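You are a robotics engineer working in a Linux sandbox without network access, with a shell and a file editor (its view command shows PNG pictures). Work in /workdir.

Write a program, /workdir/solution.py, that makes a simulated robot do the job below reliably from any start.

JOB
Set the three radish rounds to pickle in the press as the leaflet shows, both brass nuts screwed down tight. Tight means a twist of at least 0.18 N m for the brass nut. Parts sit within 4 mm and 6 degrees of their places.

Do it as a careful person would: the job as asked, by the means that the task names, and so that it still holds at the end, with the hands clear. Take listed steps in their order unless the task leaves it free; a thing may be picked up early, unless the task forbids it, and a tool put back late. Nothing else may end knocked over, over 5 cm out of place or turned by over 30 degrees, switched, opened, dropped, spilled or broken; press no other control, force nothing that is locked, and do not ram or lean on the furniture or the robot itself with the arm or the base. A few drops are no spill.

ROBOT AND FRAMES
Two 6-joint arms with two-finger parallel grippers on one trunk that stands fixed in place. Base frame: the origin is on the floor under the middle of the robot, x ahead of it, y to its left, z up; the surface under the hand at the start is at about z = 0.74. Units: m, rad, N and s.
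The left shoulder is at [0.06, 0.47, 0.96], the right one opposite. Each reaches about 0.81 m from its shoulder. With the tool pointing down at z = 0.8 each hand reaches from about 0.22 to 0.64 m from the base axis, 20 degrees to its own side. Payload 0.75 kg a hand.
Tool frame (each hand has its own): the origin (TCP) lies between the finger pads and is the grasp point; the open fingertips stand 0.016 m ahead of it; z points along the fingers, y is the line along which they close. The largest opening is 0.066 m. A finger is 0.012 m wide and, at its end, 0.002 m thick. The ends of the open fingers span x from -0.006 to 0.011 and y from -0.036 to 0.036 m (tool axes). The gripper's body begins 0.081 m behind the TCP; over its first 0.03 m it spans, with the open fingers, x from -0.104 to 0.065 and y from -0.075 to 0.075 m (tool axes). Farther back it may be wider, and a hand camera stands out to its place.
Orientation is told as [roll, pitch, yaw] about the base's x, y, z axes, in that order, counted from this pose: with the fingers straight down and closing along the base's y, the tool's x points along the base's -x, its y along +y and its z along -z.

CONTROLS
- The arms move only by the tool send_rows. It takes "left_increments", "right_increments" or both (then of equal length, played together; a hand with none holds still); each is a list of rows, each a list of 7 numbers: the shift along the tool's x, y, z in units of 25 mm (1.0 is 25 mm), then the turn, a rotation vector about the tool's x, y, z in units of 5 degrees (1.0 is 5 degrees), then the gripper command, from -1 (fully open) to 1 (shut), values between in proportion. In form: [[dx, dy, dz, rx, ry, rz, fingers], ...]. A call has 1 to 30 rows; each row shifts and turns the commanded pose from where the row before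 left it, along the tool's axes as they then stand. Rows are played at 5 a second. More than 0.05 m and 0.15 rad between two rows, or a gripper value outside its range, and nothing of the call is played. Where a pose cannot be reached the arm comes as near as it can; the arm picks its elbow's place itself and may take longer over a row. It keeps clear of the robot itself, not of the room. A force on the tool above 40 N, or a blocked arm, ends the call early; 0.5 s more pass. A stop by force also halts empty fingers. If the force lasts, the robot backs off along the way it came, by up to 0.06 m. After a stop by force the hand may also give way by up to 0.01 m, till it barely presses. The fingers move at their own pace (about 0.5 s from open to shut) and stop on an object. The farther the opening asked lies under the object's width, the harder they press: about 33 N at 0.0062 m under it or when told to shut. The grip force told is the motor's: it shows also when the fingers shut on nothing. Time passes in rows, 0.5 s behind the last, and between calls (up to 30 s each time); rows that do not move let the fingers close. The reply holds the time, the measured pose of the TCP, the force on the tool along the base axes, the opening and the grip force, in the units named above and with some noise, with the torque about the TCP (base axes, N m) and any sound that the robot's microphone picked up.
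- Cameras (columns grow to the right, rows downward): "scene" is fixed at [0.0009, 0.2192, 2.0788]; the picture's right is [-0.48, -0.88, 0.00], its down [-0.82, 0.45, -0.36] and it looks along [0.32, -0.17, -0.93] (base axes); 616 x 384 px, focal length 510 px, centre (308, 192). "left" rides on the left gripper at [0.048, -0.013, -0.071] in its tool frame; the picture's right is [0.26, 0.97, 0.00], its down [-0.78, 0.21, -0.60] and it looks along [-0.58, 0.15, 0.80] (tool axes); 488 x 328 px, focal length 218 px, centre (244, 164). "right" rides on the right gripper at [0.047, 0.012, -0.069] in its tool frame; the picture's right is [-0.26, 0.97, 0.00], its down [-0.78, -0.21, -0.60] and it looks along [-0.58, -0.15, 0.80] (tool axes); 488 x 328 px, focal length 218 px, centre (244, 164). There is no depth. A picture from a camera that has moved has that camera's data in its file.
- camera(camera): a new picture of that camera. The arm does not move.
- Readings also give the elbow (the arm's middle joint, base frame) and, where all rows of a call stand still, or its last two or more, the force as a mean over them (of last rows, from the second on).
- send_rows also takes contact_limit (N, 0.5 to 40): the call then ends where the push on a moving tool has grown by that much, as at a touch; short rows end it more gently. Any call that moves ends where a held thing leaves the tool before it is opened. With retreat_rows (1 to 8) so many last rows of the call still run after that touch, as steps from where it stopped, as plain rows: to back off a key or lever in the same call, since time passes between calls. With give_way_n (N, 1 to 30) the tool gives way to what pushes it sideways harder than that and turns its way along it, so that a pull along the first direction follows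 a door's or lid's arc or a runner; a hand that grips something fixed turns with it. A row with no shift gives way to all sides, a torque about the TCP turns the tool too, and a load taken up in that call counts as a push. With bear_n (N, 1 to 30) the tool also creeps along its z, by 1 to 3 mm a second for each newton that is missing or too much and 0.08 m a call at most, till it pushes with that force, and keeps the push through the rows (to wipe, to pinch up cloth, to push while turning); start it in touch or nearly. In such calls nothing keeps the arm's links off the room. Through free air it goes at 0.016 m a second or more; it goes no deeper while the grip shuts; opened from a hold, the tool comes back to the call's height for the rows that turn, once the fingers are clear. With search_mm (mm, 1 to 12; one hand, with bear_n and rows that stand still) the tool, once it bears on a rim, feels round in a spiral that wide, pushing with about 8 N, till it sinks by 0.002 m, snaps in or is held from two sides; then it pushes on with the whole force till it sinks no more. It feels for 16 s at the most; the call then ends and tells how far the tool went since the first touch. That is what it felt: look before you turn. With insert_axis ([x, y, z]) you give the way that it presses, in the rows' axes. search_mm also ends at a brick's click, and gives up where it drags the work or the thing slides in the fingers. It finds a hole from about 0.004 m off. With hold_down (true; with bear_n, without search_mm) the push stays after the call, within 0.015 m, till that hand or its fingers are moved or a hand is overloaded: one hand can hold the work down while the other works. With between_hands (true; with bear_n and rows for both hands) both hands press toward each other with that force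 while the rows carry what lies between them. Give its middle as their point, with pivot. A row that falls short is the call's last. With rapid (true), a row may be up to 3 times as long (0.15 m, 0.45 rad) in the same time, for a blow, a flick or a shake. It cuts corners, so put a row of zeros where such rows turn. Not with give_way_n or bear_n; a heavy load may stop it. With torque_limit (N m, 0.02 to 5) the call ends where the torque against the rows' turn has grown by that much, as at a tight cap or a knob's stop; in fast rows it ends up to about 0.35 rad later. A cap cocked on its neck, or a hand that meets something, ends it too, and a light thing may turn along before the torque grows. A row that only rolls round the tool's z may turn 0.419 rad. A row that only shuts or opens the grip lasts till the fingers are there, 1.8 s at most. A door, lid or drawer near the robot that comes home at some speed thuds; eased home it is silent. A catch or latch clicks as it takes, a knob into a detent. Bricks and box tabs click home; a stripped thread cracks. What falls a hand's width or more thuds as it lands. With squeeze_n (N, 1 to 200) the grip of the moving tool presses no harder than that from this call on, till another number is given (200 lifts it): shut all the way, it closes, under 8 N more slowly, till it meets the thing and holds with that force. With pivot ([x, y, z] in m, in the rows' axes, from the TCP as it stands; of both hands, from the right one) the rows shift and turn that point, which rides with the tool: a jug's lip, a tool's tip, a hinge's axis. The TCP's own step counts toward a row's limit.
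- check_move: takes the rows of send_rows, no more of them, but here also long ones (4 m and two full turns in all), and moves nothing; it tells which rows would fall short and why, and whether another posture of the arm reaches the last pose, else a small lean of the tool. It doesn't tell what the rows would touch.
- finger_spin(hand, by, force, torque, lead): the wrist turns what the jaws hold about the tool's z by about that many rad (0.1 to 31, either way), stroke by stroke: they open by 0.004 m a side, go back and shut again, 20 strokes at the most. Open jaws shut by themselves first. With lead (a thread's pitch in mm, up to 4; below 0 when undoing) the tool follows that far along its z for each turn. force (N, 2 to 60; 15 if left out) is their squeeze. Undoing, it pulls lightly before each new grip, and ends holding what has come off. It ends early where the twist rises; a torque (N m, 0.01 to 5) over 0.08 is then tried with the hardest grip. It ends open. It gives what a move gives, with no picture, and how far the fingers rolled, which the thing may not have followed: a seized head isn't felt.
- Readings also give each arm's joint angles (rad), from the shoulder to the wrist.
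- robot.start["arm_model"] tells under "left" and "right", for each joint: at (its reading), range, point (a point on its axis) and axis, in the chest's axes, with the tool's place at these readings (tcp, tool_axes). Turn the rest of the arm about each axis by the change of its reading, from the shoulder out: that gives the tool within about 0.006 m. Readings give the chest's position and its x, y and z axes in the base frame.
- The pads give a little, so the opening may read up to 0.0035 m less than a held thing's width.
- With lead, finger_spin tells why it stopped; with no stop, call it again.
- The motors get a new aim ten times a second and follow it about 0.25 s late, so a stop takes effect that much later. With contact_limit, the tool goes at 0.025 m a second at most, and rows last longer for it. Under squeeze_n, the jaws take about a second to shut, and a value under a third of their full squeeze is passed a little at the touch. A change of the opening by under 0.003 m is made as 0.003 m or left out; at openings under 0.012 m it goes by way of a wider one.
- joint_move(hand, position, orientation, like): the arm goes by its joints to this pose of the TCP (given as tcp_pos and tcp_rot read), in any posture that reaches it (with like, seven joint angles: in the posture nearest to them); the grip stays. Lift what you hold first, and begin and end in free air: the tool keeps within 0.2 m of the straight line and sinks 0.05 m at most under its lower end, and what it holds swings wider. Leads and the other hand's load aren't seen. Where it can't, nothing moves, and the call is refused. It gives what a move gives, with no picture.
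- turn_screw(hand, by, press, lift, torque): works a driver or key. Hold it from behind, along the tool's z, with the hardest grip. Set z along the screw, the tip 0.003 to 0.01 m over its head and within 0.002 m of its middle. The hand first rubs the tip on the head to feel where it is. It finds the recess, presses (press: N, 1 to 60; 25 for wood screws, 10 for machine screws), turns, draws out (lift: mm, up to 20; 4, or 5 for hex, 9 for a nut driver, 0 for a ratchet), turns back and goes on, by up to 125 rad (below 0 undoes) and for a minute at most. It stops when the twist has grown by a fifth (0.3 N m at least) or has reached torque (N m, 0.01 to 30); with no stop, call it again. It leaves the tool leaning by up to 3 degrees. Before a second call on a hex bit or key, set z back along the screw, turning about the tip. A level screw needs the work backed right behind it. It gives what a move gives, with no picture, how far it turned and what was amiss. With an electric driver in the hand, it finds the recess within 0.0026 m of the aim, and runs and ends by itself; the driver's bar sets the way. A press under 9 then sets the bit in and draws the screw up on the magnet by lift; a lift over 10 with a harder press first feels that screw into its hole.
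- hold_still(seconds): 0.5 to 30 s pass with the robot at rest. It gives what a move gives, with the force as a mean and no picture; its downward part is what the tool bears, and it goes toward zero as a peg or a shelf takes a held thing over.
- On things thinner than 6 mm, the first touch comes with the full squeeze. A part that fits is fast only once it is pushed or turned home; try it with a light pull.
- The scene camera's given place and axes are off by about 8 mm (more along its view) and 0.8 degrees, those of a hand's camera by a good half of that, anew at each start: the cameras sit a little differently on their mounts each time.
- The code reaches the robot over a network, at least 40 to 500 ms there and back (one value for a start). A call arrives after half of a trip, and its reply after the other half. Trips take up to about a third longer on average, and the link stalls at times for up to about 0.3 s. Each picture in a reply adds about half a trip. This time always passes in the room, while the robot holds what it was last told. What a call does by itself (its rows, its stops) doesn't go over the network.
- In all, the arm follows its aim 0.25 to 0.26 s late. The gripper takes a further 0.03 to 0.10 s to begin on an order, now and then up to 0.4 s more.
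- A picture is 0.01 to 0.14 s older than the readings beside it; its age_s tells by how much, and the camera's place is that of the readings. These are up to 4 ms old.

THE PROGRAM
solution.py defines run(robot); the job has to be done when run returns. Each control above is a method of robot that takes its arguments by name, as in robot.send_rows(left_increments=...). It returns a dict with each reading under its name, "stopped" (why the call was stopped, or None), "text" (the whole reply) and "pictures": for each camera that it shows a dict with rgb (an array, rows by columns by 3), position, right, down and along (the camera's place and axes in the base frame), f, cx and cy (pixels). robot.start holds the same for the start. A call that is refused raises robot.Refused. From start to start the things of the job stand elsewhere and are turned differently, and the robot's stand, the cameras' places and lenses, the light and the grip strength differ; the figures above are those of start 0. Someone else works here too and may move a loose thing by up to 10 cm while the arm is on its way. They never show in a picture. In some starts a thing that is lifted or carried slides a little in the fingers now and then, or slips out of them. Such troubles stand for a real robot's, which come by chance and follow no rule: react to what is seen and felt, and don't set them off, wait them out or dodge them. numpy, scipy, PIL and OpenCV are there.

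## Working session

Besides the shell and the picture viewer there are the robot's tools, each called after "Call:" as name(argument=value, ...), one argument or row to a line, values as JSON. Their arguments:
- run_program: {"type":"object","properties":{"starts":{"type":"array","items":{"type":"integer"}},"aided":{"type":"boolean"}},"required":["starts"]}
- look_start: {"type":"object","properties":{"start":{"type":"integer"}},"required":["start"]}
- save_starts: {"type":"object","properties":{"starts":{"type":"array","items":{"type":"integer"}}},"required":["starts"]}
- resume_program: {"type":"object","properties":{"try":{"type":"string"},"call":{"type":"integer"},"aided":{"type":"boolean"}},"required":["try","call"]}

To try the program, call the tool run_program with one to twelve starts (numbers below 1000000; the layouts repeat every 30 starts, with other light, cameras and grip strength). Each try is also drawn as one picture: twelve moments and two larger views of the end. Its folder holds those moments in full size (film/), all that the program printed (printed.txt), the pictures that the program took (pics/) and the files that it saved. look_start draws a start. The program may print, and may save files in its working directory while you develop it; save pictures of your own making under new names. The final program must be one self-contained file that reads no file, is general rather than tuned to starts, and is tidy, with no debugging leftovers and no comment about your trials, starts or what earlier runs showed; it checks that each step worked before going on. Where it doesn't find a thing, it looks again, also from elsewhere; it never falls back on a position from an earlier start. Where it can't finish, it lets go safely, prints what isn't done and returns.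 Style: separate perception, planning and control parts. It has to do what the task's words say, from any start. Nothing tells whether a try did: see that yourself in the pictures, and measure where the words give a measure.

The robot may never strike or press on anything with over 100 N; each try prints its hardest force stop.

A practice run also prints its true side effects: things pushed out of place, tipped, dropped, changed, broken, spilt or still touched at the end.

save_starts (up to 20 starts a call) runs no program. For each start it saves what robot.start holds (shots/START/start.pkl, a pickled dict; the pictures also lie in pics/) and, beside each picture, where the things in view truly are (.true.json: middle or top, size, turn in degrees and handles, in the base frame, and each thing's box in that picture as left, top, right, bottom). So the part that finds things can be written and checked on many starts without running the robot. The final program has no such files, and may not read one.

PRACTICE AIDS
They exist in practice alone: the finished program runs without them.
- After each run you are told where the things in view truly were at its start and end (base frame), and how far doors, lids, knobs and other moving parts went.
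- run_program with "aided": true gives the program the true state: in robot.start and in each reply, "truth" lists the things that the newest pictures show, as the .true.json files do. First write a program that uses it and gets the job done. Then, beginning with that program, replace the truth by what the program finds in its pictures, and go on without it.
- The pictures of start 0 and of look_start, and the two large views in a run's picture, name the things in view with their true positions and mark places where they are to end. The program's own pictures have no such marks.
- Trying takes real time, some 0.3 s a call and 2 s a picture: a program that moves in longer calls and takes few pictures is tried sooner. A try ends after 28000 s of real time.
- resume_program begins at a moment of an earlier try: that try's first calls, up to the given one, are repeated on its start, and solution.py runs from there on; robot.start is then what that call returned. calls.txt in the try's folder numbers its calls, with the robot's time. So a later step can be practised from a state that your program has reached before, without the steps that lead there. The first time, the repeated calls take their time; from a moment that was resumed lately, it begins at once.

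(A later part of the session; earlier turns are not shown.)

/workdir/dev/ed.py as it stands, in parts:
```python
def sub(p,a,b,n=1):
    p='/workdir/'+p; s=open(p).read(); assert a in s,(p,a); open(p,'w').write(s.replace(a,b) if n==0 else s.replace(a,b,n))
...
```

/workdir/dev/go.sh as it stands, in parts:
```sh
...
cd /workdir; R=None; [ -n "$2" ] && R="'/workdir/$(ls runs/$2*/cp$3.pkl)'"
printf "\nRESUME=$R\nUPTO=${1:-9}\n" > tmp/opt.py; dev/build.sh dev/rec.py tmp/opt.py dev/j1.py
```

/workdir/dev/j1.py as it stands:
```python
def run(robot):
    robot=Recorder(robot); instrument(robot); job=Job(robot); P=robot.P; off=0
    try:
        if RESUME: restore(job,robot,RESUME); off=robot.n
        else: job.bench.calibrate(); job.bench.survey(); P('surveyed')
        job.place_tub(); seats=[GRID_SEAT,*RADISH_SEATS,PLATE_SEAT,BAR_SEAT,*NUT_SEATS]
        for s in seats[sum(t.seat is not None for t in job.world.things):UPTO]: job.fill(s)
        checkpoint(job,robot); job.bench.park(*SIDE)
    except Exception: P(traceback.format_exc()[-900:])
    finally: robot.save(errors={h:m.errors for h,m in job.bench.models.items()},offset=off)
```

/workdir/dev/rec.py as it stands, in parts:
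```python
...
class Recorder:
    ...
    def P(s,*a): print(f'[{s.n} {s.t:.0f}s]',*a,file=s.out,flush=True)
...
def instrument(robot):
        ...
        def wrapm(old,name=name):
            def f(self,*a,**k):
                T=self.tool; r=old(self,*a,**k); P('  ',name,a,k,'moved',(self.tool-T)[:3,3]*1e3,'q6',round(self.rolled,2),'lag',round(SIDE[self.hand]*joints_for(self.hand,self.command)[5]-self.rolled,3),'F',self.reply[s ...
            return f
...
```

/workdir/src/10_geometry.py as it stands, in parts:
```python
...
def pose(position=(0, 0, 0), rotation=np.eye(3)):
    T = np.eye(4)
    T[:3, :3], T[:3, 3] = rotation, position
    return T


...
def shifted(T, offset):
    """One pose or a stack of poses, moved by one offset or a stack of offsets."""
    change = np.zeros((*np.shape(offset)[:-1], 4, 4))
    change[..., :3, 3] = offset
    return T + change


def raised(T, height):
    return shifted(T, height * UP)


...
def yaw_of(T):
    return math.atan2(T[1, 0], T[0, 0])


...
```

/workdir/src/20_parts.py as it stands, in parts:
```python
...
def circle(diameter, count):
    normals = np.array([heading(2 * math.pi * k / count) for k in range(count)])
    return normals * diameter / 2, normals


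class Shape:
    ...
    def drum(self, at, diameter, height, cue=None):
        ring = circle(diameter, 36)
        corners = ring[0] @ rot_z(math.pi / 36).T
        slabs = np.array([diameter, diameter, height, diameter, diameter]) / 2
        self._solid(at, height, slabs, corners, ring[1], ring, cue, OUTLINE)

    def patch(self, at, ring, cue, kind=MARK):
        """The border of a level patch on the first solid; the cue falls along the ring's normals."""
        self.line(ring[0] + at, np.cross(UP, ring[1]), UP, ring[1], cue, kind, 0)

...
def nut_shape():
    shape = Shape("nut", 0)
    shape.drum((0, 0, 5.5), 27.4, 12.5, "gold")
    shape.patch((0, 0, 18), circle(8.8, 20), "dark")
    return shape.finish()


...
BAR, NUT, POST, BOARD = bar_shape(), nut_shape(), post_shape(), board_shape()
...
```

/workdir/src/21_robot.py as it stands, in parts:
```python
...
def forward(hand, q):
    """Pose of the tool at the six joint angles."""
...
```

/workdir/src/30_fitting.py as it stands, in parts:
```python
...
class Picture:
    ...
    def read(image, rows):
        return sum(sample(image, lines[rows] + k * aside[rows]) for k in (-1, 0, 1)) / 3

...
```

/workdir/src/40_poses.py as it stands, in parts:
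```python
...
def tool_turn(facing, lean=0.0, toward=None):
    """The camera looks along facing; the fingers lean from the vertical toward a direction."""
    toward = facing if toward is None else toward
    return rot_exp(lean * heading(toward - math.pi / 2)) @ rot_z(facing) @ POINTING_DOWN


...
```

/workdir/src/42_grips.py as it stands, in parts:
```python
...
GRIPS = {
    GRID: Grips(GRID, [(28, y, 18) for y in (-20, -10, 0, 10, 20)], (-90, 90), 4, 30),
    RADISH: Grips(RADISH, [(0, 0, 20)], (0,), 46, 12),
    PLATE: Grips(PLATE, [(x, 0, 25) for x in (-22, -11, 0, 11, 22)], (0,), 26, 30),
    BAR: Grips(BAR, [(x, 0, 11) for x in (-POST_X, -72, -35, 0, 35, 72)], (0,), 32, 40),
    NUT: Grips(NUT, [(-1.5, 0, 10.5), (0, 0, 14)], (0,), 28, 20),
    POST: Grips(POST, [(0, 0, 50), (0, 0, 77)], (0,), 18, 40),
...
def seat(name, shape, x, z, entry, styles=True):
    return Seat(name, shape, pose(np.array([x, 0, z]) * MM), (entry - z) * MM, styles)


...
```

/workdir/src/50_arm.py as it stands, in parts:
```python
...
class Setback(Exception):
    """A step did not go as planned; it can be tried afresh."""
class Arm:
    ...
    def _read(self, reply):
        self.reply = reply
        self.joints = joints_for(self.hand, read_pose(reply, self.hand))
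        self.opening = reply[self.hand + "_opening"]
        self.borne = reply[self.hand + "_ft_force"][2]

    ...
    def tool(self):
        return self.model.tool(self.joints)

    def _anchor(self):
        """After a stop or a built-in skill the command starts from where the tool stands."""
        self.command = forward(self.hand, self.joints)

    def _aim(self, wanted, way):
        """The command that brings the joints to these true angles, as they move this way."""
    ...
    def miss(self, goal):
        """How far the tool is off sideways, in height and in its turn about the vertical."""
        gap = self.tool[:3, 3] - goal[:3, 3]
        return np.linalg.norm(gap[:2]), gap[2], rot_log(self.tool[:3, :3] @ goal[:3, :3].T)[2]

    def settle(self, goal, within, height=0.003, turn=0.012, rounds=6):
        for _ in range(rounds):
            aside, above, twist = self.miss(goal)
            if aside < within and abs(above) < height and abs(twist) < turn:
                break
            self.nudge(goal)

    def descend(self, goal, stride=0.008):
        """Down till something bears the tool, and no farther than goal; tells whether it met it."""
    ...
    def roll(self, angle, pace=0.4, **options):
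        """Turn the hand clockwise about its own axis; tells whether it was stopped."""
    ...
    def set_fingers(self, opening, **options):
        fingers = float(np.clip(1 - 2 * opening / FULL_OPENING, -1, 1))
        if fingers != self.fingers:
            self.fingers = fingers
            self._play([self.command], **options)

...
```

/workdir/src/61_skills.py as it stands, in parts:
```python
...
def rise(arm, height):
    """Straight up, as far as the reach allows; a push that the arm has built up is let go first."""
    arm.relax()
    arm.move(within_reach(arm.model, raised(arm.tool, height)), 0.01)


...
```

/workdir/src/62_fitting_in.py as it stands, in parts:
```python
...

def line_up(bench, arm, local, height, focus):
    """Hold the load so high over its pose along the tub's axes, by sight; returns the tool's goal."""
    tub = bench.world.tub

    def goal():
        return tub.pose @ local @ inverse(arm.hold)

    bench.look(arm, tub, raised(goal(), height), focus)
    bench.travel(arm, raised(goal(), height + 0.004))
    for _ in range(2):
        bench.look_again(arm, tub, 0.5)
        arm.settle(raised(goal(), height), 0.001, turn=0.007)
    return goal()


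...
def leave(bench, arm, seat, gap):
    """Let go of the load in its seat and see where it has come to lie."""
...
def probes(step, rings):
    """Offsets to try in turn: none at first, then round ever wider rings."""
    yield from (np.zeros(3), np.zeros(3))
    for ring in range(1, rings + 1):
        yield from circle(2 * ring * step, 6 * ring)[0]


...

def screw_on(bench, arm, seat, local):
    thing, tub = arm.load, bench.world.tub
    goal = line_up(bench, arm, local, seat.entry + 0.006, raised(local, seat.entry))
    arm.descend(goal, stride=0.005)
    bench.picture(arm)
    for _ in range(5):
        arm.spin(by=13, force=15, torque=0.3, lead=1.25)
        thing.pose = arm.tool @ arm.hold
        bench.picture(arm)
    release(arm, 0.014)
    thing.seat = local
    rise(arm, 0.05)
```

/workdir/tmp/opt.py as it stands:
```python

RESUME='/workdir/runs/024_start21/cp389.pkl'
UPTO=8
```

View /workdir/tmp/a.png

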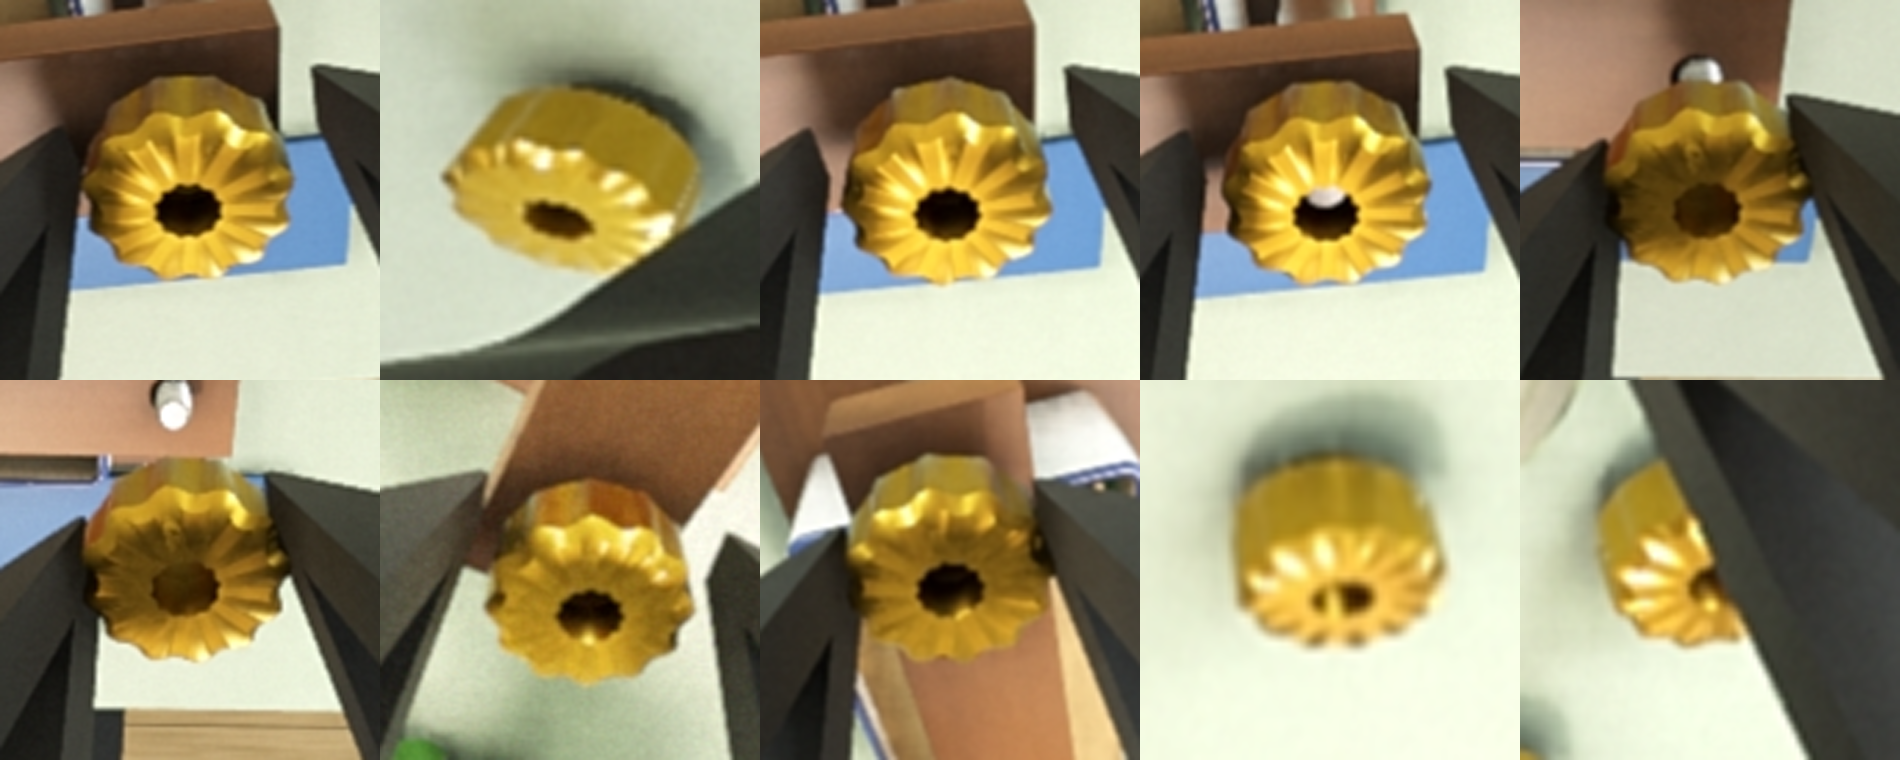

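```bash
cd /workdir && cat > tmp/e.py <<'E'
exec(open('/workdir/dev/ed.py').read())
sub('src/20_parts.py','''    shape.drum((0, 0, 5.5), 27.4, 12.5, "gold")
    shape.patch((0, 0, 18), circle(8.8, 20), "dark")''','''    shape.drum((0, 0, 2.3), 27.7, 13.2, "gold")
    shape.patch((0, 0, 16.3), circle(8.9, 20), "dark")''')
sub('src/50_arm.py','''        """After a stop or a built-in skill the command starts from where the tool stands."""
        self.command = forward(self.hand, self.joints)''','''        """After a stop the robot holds the arm where it stands, and goes on from there."""
        self.command = self._aim(self.true_joints, 0)''')
sub('src/50_arm.py','''        self.borne = reply[self.hand + "_ft_force"][2]''','''        self.borne, self.twist = reply[self.hand + "_ft_force"][2], reply[self.hand + "_moment"][2]''')
sub('src/42_grips.py','(0,), 28, 20)','(0,), 28, 40)')
s=open('src/62_fitting_in.py').read(); s=s[:s.index('def screw_on')]
s+='''def find_stud(arm, goal):
    """Tap round the goal till the nut sinks onto the tip of its stud."""
    heights = []
    for offset in [*probes(0.003, 2), np.zeros(3)]:
        arm.settle(raised(shifted(goal, offset), STUD_TIP + 0.004), 0.001, 0.002)
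        arm.descend(shifted(goal, offset), stride=0.005)
        heights.append(arm.miss(goal)[1])
        if 0.003 < heights[-1] < max(max(heights) - 0.003, THREAD_LENGTH + 0.001):
            return
        rise(arm, 0.008)
    raise Setback("the nut does not go on its stud")


def regrip(arm, level, squeeze):
    """Let go of the nut, turn the hand back and take hold again."""
    middle = arm.tool[:2, 3]
    arm.set_fingers(GRIPS[NUT].width + 0.012)
    arm.roll(-STROKE / 2 - arm.rolled)
    arm.settle(pose([*middle, level], tool_turn(yaw_of(arm.tool) + math.pi)), 0.0015, 0.0015, rounds=3)
    arm.set_fingers(0.0, squeeze_n=squeeze)
    if abs(arm.opening - GRIPS[NUT].width) > 0.004:
        raise Setback("the nut is not between the fingers")


def wring(arm):
    """Turn in small steps; tells whether the nut holds against a twist that makes it tight."""
    twists = []
    for _ in range(10):
        arm.roll(0.025)
        twists.append(arm.twist)
        if len(twists) >= 3 and min(twists[-3:]) > 2 * TIGHT:
            break
    return np.median(twists[-5:]) > TIGHT + 0.02


def run_down(arm, level):
    """Spin the nut with a grip that slips before the tub would turn, then tighten it."""
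    for _ in range(16):
        met = arm.roll(STROKE / 2 - arm.rolled, torque_limit=0.12)
        regrip(arm, level, 200 if met else 15)
        if met and wring(arm):
            return
    raise Setback("the nut does not get tight")


def screw_on(bench, arm, seat, local):
    find_stud(arm, line_up(bench, arm, local, STUD_TIP + 0.005, raised(local, seat.entry)))
    run_down(arm, arm.tool[2, 3] - THREAD_LENGTH + 0.002)
    leave(bench, arm, seat, 0.012)
'''
s=s.replace('''def line_up(''','''STUD_TIP, THREAD_LENGTH = 0.012, 0.008  # above a seated nut: the stud's tip, and its first thread
STROKE = 1.5 * math.pi
TIGHT = 0.18


def line_up(''',1)
open('src/62_fitting_in.py','w').write(s)
sub('dev/rec.py',"""r=old(self,*a,**k); P('  ',name,a,k,""","""r=old(self,*a,**k); (abs(a[0])>.1 and (a[0]<0 or not r)) or P('  ',name,round(a[0],2),""")
E
python tmp/e.py; python - <<'E'
exec(open('/workdir/dev/lib.py').read())
T=pose((0,0,0),tool_turn(.7)); print(yaw_of(T)+math.pi)
E
dev/go.sh 8 024 389
```

```text
0.6999999999999997
2194 solution.py
```

Call:
resume_program(
  try="024_start21",
  call=389,
  aided=true,
)

```text
start 21: the program ran to its end; ended at 918 s after 203 calls; force stops 0; side effects: none; picture: runs/030_start21/film.png
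truly, at the start (base frame, m): radish round middle [0.575, 0.103, 0.751], turned -47.0 degrees; radish round middle [0.304, -0.096, 0.751], turned -89.0 degrees; radish round middle [0.517, -0.291, 0.751], turned -85.0 degrees; press tub middle [0.497, -0.08, 0.799], turned -90.0 degrees; drain grid middle [0.396, 0.144, 0.751], turned 4.0 degrees; pressing plate middle [0.623, -0.094, 0.76], turned -93.0 degrees; cross bar middle [0.606, -0.324, 0.748], turned -81.0 degrees; brass nut middle [0.44, -0.313, 0.749], turned -169.0 degrees; brass nut middle [0.394, -0.258, 0.749], turned 1.0 degrees; small cutting board middle [0.372, -0.08, 0.743], turned -90.0 degrees; thumb nut middle [0.437, -0.58, 0.75], turned -90.0 degrees; noodle chute middle [0.497, 0.298, 0.764], turned 180.0 degrees; fan guard middle [0.607, -0.595, 0.774], turned -90.0 degrees; thumb nut middle [0.437, -0.66, 0.75], turned -90.0 degrees; noodle chute middle [0.497, 0.368, 0.764], turned 180.0 degrees; leaflet middle [0.807, -0.137, 0.873], turned -85.0 degrees
truly, at the end (base frame, m): press tub middle [0.471, -0.014, 0.799], turned -91.0 degrees; drain grid middle [0.471, -0.013, 0.774], turned 89.0 degrees; pressing plate middle [0.474, -0.011, 0.809], turned -91.0 degrees; cross bar middle [0.472, -0.013, 0.838], turned -91.0 degrees; brass nut middle [0.469, -0.122, 0.855], turned -21.0 degrees; brass nut middle [0.474, 0.094, 0.855], turned -32.0 degrees; short post middle [0.367, 0.512, 0.771], turned -90.0 degrees; short post middle [0.412, 0.512, 0.771], turned -90.0 degrees; medium post middle [0.457, 0.512, 0.791], turned -90.0 degrees; thumb nut middle [0.437, -0.58, 0.75], turned -90.0 degrees; thumb nut middle [0.437, -0.66, 0.75], turned -90.0 degrees; medium post middle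 [0.502, 0.512, 0.791], turned -90.0 degrees; tall post middle [0.547, 0.512, 0.811], turned -90.0 degrees; post rack middle [0.502, 0.512, 0.751], turned -90.0 degrees; noodle chute middle [0.497, 0.438, 0.764], turned 180.0 degrees; tall post middle [0.592, 0.512, 0.811], turned -90.0 degrees
```

```bash
cd /workdir && grep -v " fit \|fingers 40" $(ls -d runs/* | tail -1)/dev.txt | sed 's/np.float64//; s/array//; s/{.torque_limit.: 0.12}//' | cut -c1-200
```

```text
[389 0s] CARRY nut right lean 0 merit 4.6 [ 449.2 -310. ] -> nut 1 screwed tight
[392 607s]    settle r 0 [ 2.6  1.3 -6.2] 
[394 608s]    fingers 44 -> 43.7 0.0
[395 609s]    settle r 1 [ 0.3 -0.1  2. ] 
[398 613s]    descend r 3 [ 0.6  0.6 -3.7] False
[399 614s]    fingers 0 -> 27.7 28.3
[408 628s]    settle r 1 [ 1.   0.1 -1.9] 
[409 628s]    settle r 0 [ 0.9 -0.1 -1.7] 
[409 628s]    settle r 0 [ 0.9  0.9 -1.7] 
[413 633s]    descend r 4 [0.9 4.5 0.4] True
[417 641s]    settle r 1 [0.4 0.6 0.7] 
[418 643s]    fingers 0 -> 27.7 13.4
[421 650s]    settle r 0 [ 0.9  0.1 -0. ] 
[422 651s]    fingers 0 -> 27.7 14.8
[425 658s]    settle r 0 [ 0.9 -1.  -0. ] 
[426 660s]    fingers 0 -> 27.7 13.8
[429 666s]    settle r 0 [ 1.  -0.4  0. ] 
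[430 668s]    fingers 0 -> 27.7 13.9
[433 675s]    settle r 0 [ 1.3 -0.7 -0. ] 
[434 676s]    fingers 0 -> 27.7 14.2
[438 684s]    settle r 1 [1.1 0.4 5.1] 
[439 685s]    fingers 0 -> 27.7 14.5
[442 692s]    settle r 0 [0.9 0.4 0. ] 
[443 693s]    fingers 0 -> 27.7 14.3
[446 700s]    settle r 0 [ 0.4 -0.7  0. ] 
[447 702s]    fingers 0 -> 27.7 13.9
[448 703s]    roll 4.71 moved [ 4.5 -1.6  0.4] q6 -2.26 lag 0.001 F [5.9, 3.9, -0.4] M -0.18 open 27.4 | stopped in row 2 (right hand): the torque grew by the amount asked; the commanded pose is  [] |
[450 705s]    roll -0.09 moved [-1.1  0.2  0.2] q6 -2.35 lag 0.009 F [-0.6, 0.1, -0.9] M -0.05 open 39.9 |  [] | true [(([  -3., -108.,  106.]), -20.0, 0), -91.0, ([0.83, 0.846], 0)]
[453 708s]    settle r 3 [ 3.4 -0.9  9.6] 
[454 709s]    fingers 0 -> 27.4 29.1
[455 709s]    roll 0.03 moved [ 0.1 -0.1  0.1] q6 -2.35 lag 0.028 F [-4.4, -2.6, -0.2] M 0.19 open 27.4 |  [] | true [(([  -3., -108.,  106.]), -20.0, 0), -91.0, ([0.83, 0.846], 0)]
[456 710s]    roll 0.03 moved [0.2 0.  0. ] q6 -2.32 lag 0.03 F [-2.0, -0.4, -0.3] M 0.22 open 27.4 |  [] | true [(([  -3., -108.,  106.]), -20.0, 0), -91.0, ([0.83, 0.846], 0)]
[457 711s]    roll 0.03 moved [ 0.2 -0.1 -0. ] q6 -2.3 lag 0.031 F [-0.9, -2.3, -1.0] M 0.22 open 27.4 |  [] | true [(([  -3., -108.,  106.]), -20.0, 0), -91.0, ([0.83, 0.846], 0)]
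[458 712s]    roll 0.03 moved [ 0.1  0.1 -0.2] q6 -2.28 lag 0.034 F [0.2, -0.1, 0.1] M 0.25 open 27.4 |  [] | true [(([  -3., -108.,  106.]), -20.0, 0), -91.0, ([0.83, 0.846], 0)]
[459 713s]    roll 0.03 moved [ 0.  -0.1  0.1] q6 -2.25 lag 0.028 F [-2.4, -1.2, -0.3] M 0.22 open 27.4 |  [] | true [(([  -3., -108.,  106.]), -20.0, 0), -91.0, ([0.83, 0.846], 0)]
[460 714s]    roll 0.03 moved [0.3 0.  0. ] q6 -2.23 lag 0.034 F [-0.8, -2.0, 0.0] M 0.27 open 27.4 |  [] | true [(([  -3., -108.,  106.]), -20.0, 0), -91.0, ([0.83, 0.846], 0)]
[461 715s]    roll 0.03 moved [ 0.4 -0.5 -0.1] q6 -2.2 lag 0.03 F [2.0, 0.0, 2.8] M 0.27 open 27.4 |  [] | true [(([  -3., -108.,  106.]), -21.0, 0), -91.0, ([0.83, 0.846], 0)]
[462 716s]    roll 0.03 moved [ 0.2 -0.1  0. ] q6 -2.18 lag 0.035 F [1.7, 0.6, 2.2] M 0.25 open 27.4 |  [] | true [(([  -3., -108.,  106.]), -21.0, 0), -91.0, ([0.83, 0.846], 0)]
[463 716s]    roll 0.03 moved [ 0.3 -0.3  0.4] q6 -2.14 lag 0.019 F [-2.9, -3.6, -0.5] M 0.04 open 27.0 |  [] | true [(([  -3., -108.,  106.]), -21.0, 0), -91.0, ([0.83, 0.846], 0)]
[464 717s]    roll 0.03 moved [ 0.2 -0.1 -0. ] q6 -2.13 lag 0.031 F [-1.9, -1.4, 0.0] M 0.12 open 27.0 |  [] | true [(([  -3., -108.,  106.]), -21.0, 0), -91.0, ([0.83, 0.846], 0)]
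[470 723s]   SEAT est [ 0.2 -0.3 -1.9] true [(([-108. ,    1.1,  107.2]), 0)]
[470 723s] CARRY nut right lean -8 merit 3.6 [ 402.  -256.3] -> [285. -55.]
[474 739s]    settle r 0 [ 1.9  2.8 -0.3] 
[476 740s]    fingers 44 -> 43.7 0.1
[477 741s]    settle r 1 [1.2 0.2 5.9] 
[480 745s]    descend r 3 [ 1.2  0.9 -0.5] False
[481 746s]    fingers 0 -> 28.1 28.9
[491 761s]    descend r 4 [ 2.1 14.6 -5.2] True
[492 762s]    fingers 42 -> 42.2 0.0
[496 766s] CARRY nut left lean 0 merit 4.5 [283.  -53.5] -> nut 2 screwed tight
[501 782s]    settle l 0 [1.2 0.3 4.9] 
[503 784s]    fingers 44 -> 43.7 0.1
[503 784s]    settle l 0 [2.  0.  5.7] 
[506 788s]    descend l 3 [ 1.5 -0.9 -5.5] False
[507 789s]    fingers 0 -> 28.1 28.4
[517 801s]    settle l 3 [ 0.6  1.  -0.6] 
[518 801s]    settle l 0 [ 0.3  1.6 -1.2] 
[521 804s]    settle l 3 [ 0.7 -0.4 -1.7] 
[525 809s]    descend l 4 [1.1 5.7 1.7] True
[531 820s]    settle l 3 [ 1.2  1.1 -0.1] 
[532 821s]    fingers 0 -> 28.1 13.5
[538 831s]    settle l 3 [1.1 0.7 1.7] 
[539 832s]    fingers 0 -> 27.7 13.7
[542 841s]    settle l 0 [ 1.3  0.9 -0. ] 
[543 842s]    fingers 0 -> 27.7 13.1
[547 850s]    settle l 1 [0.2 0.4 5.5] 
[548 852s]    fingers 0 -> 27.7 13.9
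[552 860s]    settle l 1 [1.  1.2 5.1] 
[553 861s]    fingers 0 -> 27.7 13.9
[556 868s]    settle l 0 [ 1.2 -0.9  0. ] 
[557 869s]    fingers 0 -> 28.1 14.6
[562 878s]    settle l 2 [ 0.5  0.5 -0.1] 
[563 879s]    fingers 0 -> 27.7 13.8
[566 886s]    settle l 0 [1.1 0.2 0. ] 
[567 888s]    fingers 0 -> 27.7 13.6
[568 889s]    roll 4.71 moved [-2.6 -7.5 -0. ] q6 -2.03 lag 0.005 F [4.6, -6.5, -0.8] M -0.06 open 26.6 | stopped in row 3 (left hand): the torque grew by the amount asked; the commanded pose is n [] 
[573 895s]    settle l 3 [ 4.3  0.5 17.2] 
[574 896s]    fingers 0 -> 27.4 29.0
[575 896s]    roll 0.03 moved [-0.1 -0.3 -0. ] q6 -2.35 lag 0.033 F [-0.4, 1.2, -0.4] M -0.04 open 27.4 |  [] | true [(([  3., 108., 106.]), -31.0, 0), -91.0, ([0.83, 0.846], 0)]
[576 897s]    roll 0.03 moved [ 0.  -0.1  0. ] q6 -2.33 lag 0.036 F [-0.5, -0.2, -0.7] M 0.13 open 27.0 |  [] | true [(([  3., 108., 106.]), -31.0, 0), -91.0, ([0.83, 0.846], 0)]
[577 898s]    roll 0.03 moved [-0.  -0.5 -0.1] q6 -2.3 lag 0.035 F [2.4, -3.0, 5.0] M 0.04 open 27.0 |  [] | true [(([  3., 108., 106.]), -31.0, 0), -91.0, ([0.83, 0.846], 0)]
[578 899s]    roll 0.03 moved [-0.5 -0.4  0.1] q6 -2.28 lag 0.036 F [1.7, -3.2, 1.9] M 0.15 open 26.6 |  [] | true [(([  3., 108., 106.]), -31.0, 0), -91.0, ([0.83, 0.846], 0)]
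[579 900s]    roll 0.03 moved [-0.2 -0.3  0. ] q6 -2.25 lag 0.036 F [2.8, -2.8, 1.4] M 0.06 open 26.6 |  [] | true [(([  3., 108., 106.]), -31.0, 0), -91.0, ([0.83, 0.846], 0)]
[580 900s]    roll 0.03 moved [-0.1 -0.6 -0.1] q6 -2.22 lag 0.034 F [0.8, -1.2, 0.0] M 0.12 open 26.2 |  [] | true [(([  3., 108., 106.]), -31.0, 0), -91.0, ([0.83, 0.846], 0)]
[581 901s]    roll 0.03 moved [-0.  -0.2 -0. ] q6 -2.21 lag 0.043 F [3.4, -4.3, 2.3] M 0.15 open 26.2 |  [] | true [(([  3., 108., 106.]), -31.0, 0), -91.0, ([0.83, 0.846], 0)]
[582 902s]    roll 0.03 moved [-0.2 -0.3  0. ] q6 -2.18 lag 0.042 F [3.5, -3.8, 3.0] M 0.21 open 26.2 |  [] | true [(([  3., 108., 106.]), -31.0, 0), -91.0, ([0.83, 0.846], 0)]
[583 903s]    roll 0.03 moved [-0.2 -0.   0.1] q6 -2.16 lag 0.044 F [3.5, -5.7, 4.3] M 0.25 open 26.2 |  [] | true [(([  3., 108., 106.]), -31.0, 0), -91.0, ([0.83, 0.846], 0)]
[584 904s]    roll 0.03 moved [-0.1 -0.3 -0. ] q6 -2.13 lag 0.044 F [4.3, -4.6, 3.3] M 0.26 open 26.2 |  [] | true [(([  3., 108., 106.]), -32.0, 0), -91.0, ([0.83, 0.846], 0)]
[590 910s]   SEAT est [-0.2  0.1  0.7] true [(([108. ,  -1.1, 107.2]), 0)]
```

```bash
cd /workdir; ls; wc -l src/* dev/*.py dev/*.sh; ls runs | tail -5; cat dev/go.sh dev/build.sh
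```

```text
__pycache__
dev
pics
runs
shots
solution.py
src
start0
tmp
    15 src/00_head.py
   103 src/10_geometry.py
   174 src/20_parts.py
    87 src/21_robot.py
   237 src/30_fitting.py
   131 src/31_calibration.py
   259 src/32_survey.py
    60 src/40_poses.py
   120 src/41_room.py
    55 src/42_grips.py
   246 src/43_planner.py
   180 src/50_arm.py
    94 src/60_bench.py
   124 src/61_skills.py
   159 src/62_fitting_in.py
    60 src/70_job.py
    36 dev/base0.py
    47 dev/bot1.py
    12 dev/c1.py
    16 dev/cal.py
    23 dev/d1.py
    14 dev/data.py
    36 dev/design.py
    14 dev/dims.py
     4 dev/ed.py
    71 dev/fing.py
    73 dev/fit0.py
    42 dev/fmask.py
     7 dev/head.py
    10 dev/j1.py
    34 dev/kin0.py
    19 dev/lay.py
    25 dev/lib.py
    28 dev/m1.py
    13 dev/m2.py
    45 dev/p1.py
    77 dev/rec.py
    10 dev/refit.py
    15 dev/s1.py
     8 dev/s2.py
    13 dev/sheet.py
    15 dev/show.py
    25 dev/t1.py
    24 dev/t2.py
    42 dev/t3.py
    20 dev/t4.py
    46 dev/t5.py
    36 dev/t6.py
    14 dev/t7.py
    12 dev/t8.py
    36 dev/tq.py
    18 dev/tq2.py
    14 dev/trace.py
     9 dev/wire.py
    29 dev/x1.py
     3 dev/build.sh
     4 dev/go.sh
  3143 total
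026_start21
027_start21
028_start21
029_start21
030_start21
#!/bin/bash
# go.sh [upto] [run call]
cd /workdir; R=None; [ -n "$2" ] && R="'/workdir/$(ls runs/$2*/cp$3.pkl)'"
printf "\nRESUME=$R\nUPTO=${1:-9}\n" > tmp/opt.py; dev/build.sh dev/rec.py tmp/opt.py dev/j1.py
#!/bin/bash
# usage: build.sh [dev file]  -> solution.py (src + optional dev tail)
cd /workdir; cat src/*.py "$@" > solution.py; python -m py_compile solution.py && wc -l solution.py
```

```bash
cd /workdir; cat src/62_fitting_in.py src/70_job.py
```

```text
# ======================================================================================
# Control: putting parts in their seats
# ======================================================================================

STUD_TIP, THREAD_LENGTH = 0.012, 0.008  # above a seated nut: the stud's tip, and its first thread
STROKE = 1.5 * math.pi
TIGHT = 0.18


def line_up(bench, arm, local, height, focus):
    """Hold the load so high over its pose along the tub's axes, by sight; returns the tool's goal."""
    tub = bench.world.tub

    def goal():
        return tub.pose @ local @ inverse(arm.hold)

    bench.look(arm, tub, raised(goal(), height), focus)
    bench.travel(arm, raised(goal(), height + 0.004))
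    for _ in range(2):
        bench.look_again(arm, tub, 0.5)
        arm.settle(raised(goal(), height), 0.001, turn=0.007)
    return goal()


def wiggle(arm, radius):
    """Bear down lightly and go round in small circles, twisting to and fro."""
    start, turns = arm.tool, np.linspace(0, 4 * math.pi, 25)[1:]
    swell = np.sin(turns / 4) ** 2
    path = [pose(start[:3, 3] + size * radius * heading(angle) - 0.006 * UP,
                 rot_z(size * radius * 5 * math.sin(2.5 * angle)) @ start[:3, :3])
            for angle, size in zip(turns, np.sqrt(swell))]
    arm.press(joints_for(arm.hand, np.array(path)))
    arm.relax()


def lower_in(arm, goal):
    """Down onto the seat; a part that catches on an edge is worked free."""
    for radius in (0.004, 0.007, None):
        if arm.descend(raised(goal, 0.008)) and radius:
            wiggle(arm, radius)
    if arm.miss(goal)[1] < 0.014:
        arm.settle(raised(goal, arm.miss(goal)[1]), 0.001, 0.01, rounds=3)
        arm.descend(raised(goal, -0.016), stride=0.006)
    if arm.miss(goal)[1] > 0.006:
        raise Setback(f"the {arm.load.shape.name} does not go in")


def leave(bench, arm, seat, gap):
    """Let go of the load in its seat and see where it has come to lie."""
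    thing, tub = arm.load, bench.world.tub
    rise(arm, release(arm, gap) + seat.entry + 0.01)
    arm.set_fingers(FULL_OPENING)
    thing.seat = inverse(tub.pose) @ thing.pose
    picture = bench.look(arm, tub, arm.tool, seat.pose)
    bench.locate(picture, thing, spread(2, 2))
    thing.seat = inverse(tub.pose) @ thing.pose


def put_in_tub(bench, arm, seat, local):
    lower_in(arm, line_up(bench, arm, local, seat.entry + 0.007, local))
    leave(bench, arm, seat, 0.005)


def probes(step, rings):
    """Offsets to try in turn: none at first, then round ever wider rings."""
    yield from (np.zeros(3), np.zeros(3))
    for ring in range(1, rings + 1):
        yield from circle(2 * ring * step, 6 * ring)[0]


def hole_heights(bench, arm):
    """How far the two holes of the held bar stand above the tops of the studs, by sight."""
    bench.picture(arm, widths=(1.0, 2.5))
    bar = inverse(bench.world.tub.pose) @ arm.load.pose
    return [(bar @ post)[2, 3] - TUB.size[2] for post in POST_PLACES]


def put_on_posts(bench, arm, seat, local):
    """The bar is tipped a little, so that the hole between the fingers takes its stud first."""
    tub, hole = bench.world.tub, POST_PLACES[0]

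    def goal(tip=0.0, swing=0.0):
        turn = pose(rotation=rot_z(swing) @ rot_y(-tip))
        return tub.pose @ local @ hole @ turn @ inverse(hole) @ inverse(arm.hold)

    line_up(bench, arm, inverse(tub.pose) @ goal(0.025) @ arm.hold, seat.entry + 0.005,
            raised(local @ hole, seat.entry))
    for offset in probes(0.002, 2):
        arm.settle(raised(shifted(goal(0.025), offset), seat.entry + 0.005), 0.001, turn=0.005)
        arm.descend(raised(shifted(goal(0.025), offset), seat.entry - 0.013), stride=0.006)
        if hole_heights(bench, arm)[0] < -0.005:
            break
        rise(arm, 0.008)
    else:
        raise Setback("the bar does not go on the first post")
    bench.world.place(tub, shifted(tub.pose, (arm.load.pose @ hole - tub.pose @ local @ hole)[:3, 3] * [1, 1, 0]))
    for swing in (0, 0, 1, -1, 2, -2, 3, -3):
        arm.descend(raised(goal(0.0, 0.009 * swing), seat.entry - 0.013), stride=0.004)
        arm.push(raised(goal(0.0, 0.009 * swing), seat.entry - 0.013), 0.003)
        if hole_heights(bench, arm)[1] < -0.005:
            break
        arm.settle(raised(goal(0.05, 0.009 * swing), seat.entry - 0.008), 0.002, turn=0.005)
    else:
        raise Setback("the bar does not go on the second post")
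    arm.descend(raised(goal(), -0.012), stride=0.006)
    leave(bench, arm, seat, 0.014)


def find_stud(arm, goal):
    """Tap round the goal till the nut sinks onto the tip of its stud."""
    heights = []
    for offset in [*probes(0.003, 2), np.zeros(3)]:
        arm.settle(raised(shifted(goal, offset), STUD_TIP + 0.004), 0.001, 0.002)
        arm.descend(shifted(goal, offset), stride=0.005)
        heights.append(arm.miss(goal)[1])
        if 0.003 < heights[-1] < max(max(heights) - 0.003, THREAD_LENGTH + 0.001):
            return
        rise(arm, 0.008)
    raise Setback("the nut does not go on its stud")


def regrip(arm, level, squeeze):
    """Let go of the nut, turn the hand back and take hold again."""
    middle = arm.tool[:2, 3]
    arm.set_fingers(GRIPS[NUT].width + 0.012)
    arm.roll(-STROKE / 2 - arm.rolled)
    arm.settle(pose([*middle, level], tool_turn(yaw_of(arm.tool) + math.pi)), 0.0015, 0.0015, rounds=3)
    arm.set_fingers(0.0, squeeze_n=squeeze)
    if abs(arm.opening - GRIPS[NUT].width) > 0.004:
        raise Setback("the nut is not between the fingers")


def wring(arm):
    """Turn in small steps; tells whether the nut holds against a twist that makes it tight."""
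    twists = []
    for _ in range(10):
        arm.roll(0.025)
        twists.append(arm.twist)
        if len(twists) >= 3 and min(twists[-3:]) > 2 * TIGHT:
            break
    return np.median(twists[-5:]) > TIGHT + 0.02


def run_down(arm, level):
    """Spin the nut with a grip that slips before the tub would turn, then tighten it."""
    for _ in range(16):
        met = arm.roll(STROKE / 2 - arm.rolled, torque_limit=0.12)
        regrip(arm, level, 200 if met else 15)
        if met and wring(arm):
            return
    raise Setback("the nut does not get tight")


def screw_on(bench, arm, seat, local):
    find_stud(arm, line_up(bench, arm, local, STUD_TIP + 0.005, raised(local, seat.entry)))
    run_down(arm, arm.tool[2, 3] - THREAD_LENGTH + 0.002)
    leave(bench, arm, seat, 0.012)


# ======================================================================================
# The job
# ======================================================================================

class Job:
    FITTINGS = {GRID: put_in_tub, RADISH: put_in_tub, PLATE: put_in_tub, BAR: put_on_posts, NUT: screw_on}

    def __init__(self, robot):
        self.bench = Bench(robot)
        self.world = self.bench.world
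        self.planner = Planner(self.world, self.bench.models)

    def perform(self, move):
        bench = self.bench
        if isinstance(move, Slide):
            slide(bench, move)
            bench.survey()
        elif isinstance(move, Drag):
            drag(bench, move)
        elif move.seat is None:
            put_down(bench, pick(bench, move), move.target)
        else:
            local = inverse(self.world.tub.pose) @ move.target
            self.FITTINGS[move.seat.shape](bench, pick(bench, move), move.seat, local)

    def recover(self, why):
        """Free the hands, put down what they still hold, and take stock."""
        bench = self.bench
        for hand, arm in bench.arms.items():
            if hand not in bench.parked:
                back_off(bench, arm)
                if arm.load:
                    put_down(bench, arm, self.planner.rest_for(arm))
        bench.survey()

    def place_tub(self):
        for _ in range(8):
            move = self.planner.tub_move()
            if move is None:
                return
            try:
                self.perform(move)
            except Setback as why:
                self.recover(why)

    def fill(self, seat):
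        for _ in range(8):
            move = self.planner.next_move([t for t in self.world.things
                                           if t.shape is seat.shape and t.seat is None], seat)
            if move is None:
                break
            try:
                self.perform(move)
                if isinstance(move, Carry) and move.seat:
                    return
            except Setback as why:
                self.recover(why)
        raise Setback("no way was found")
```

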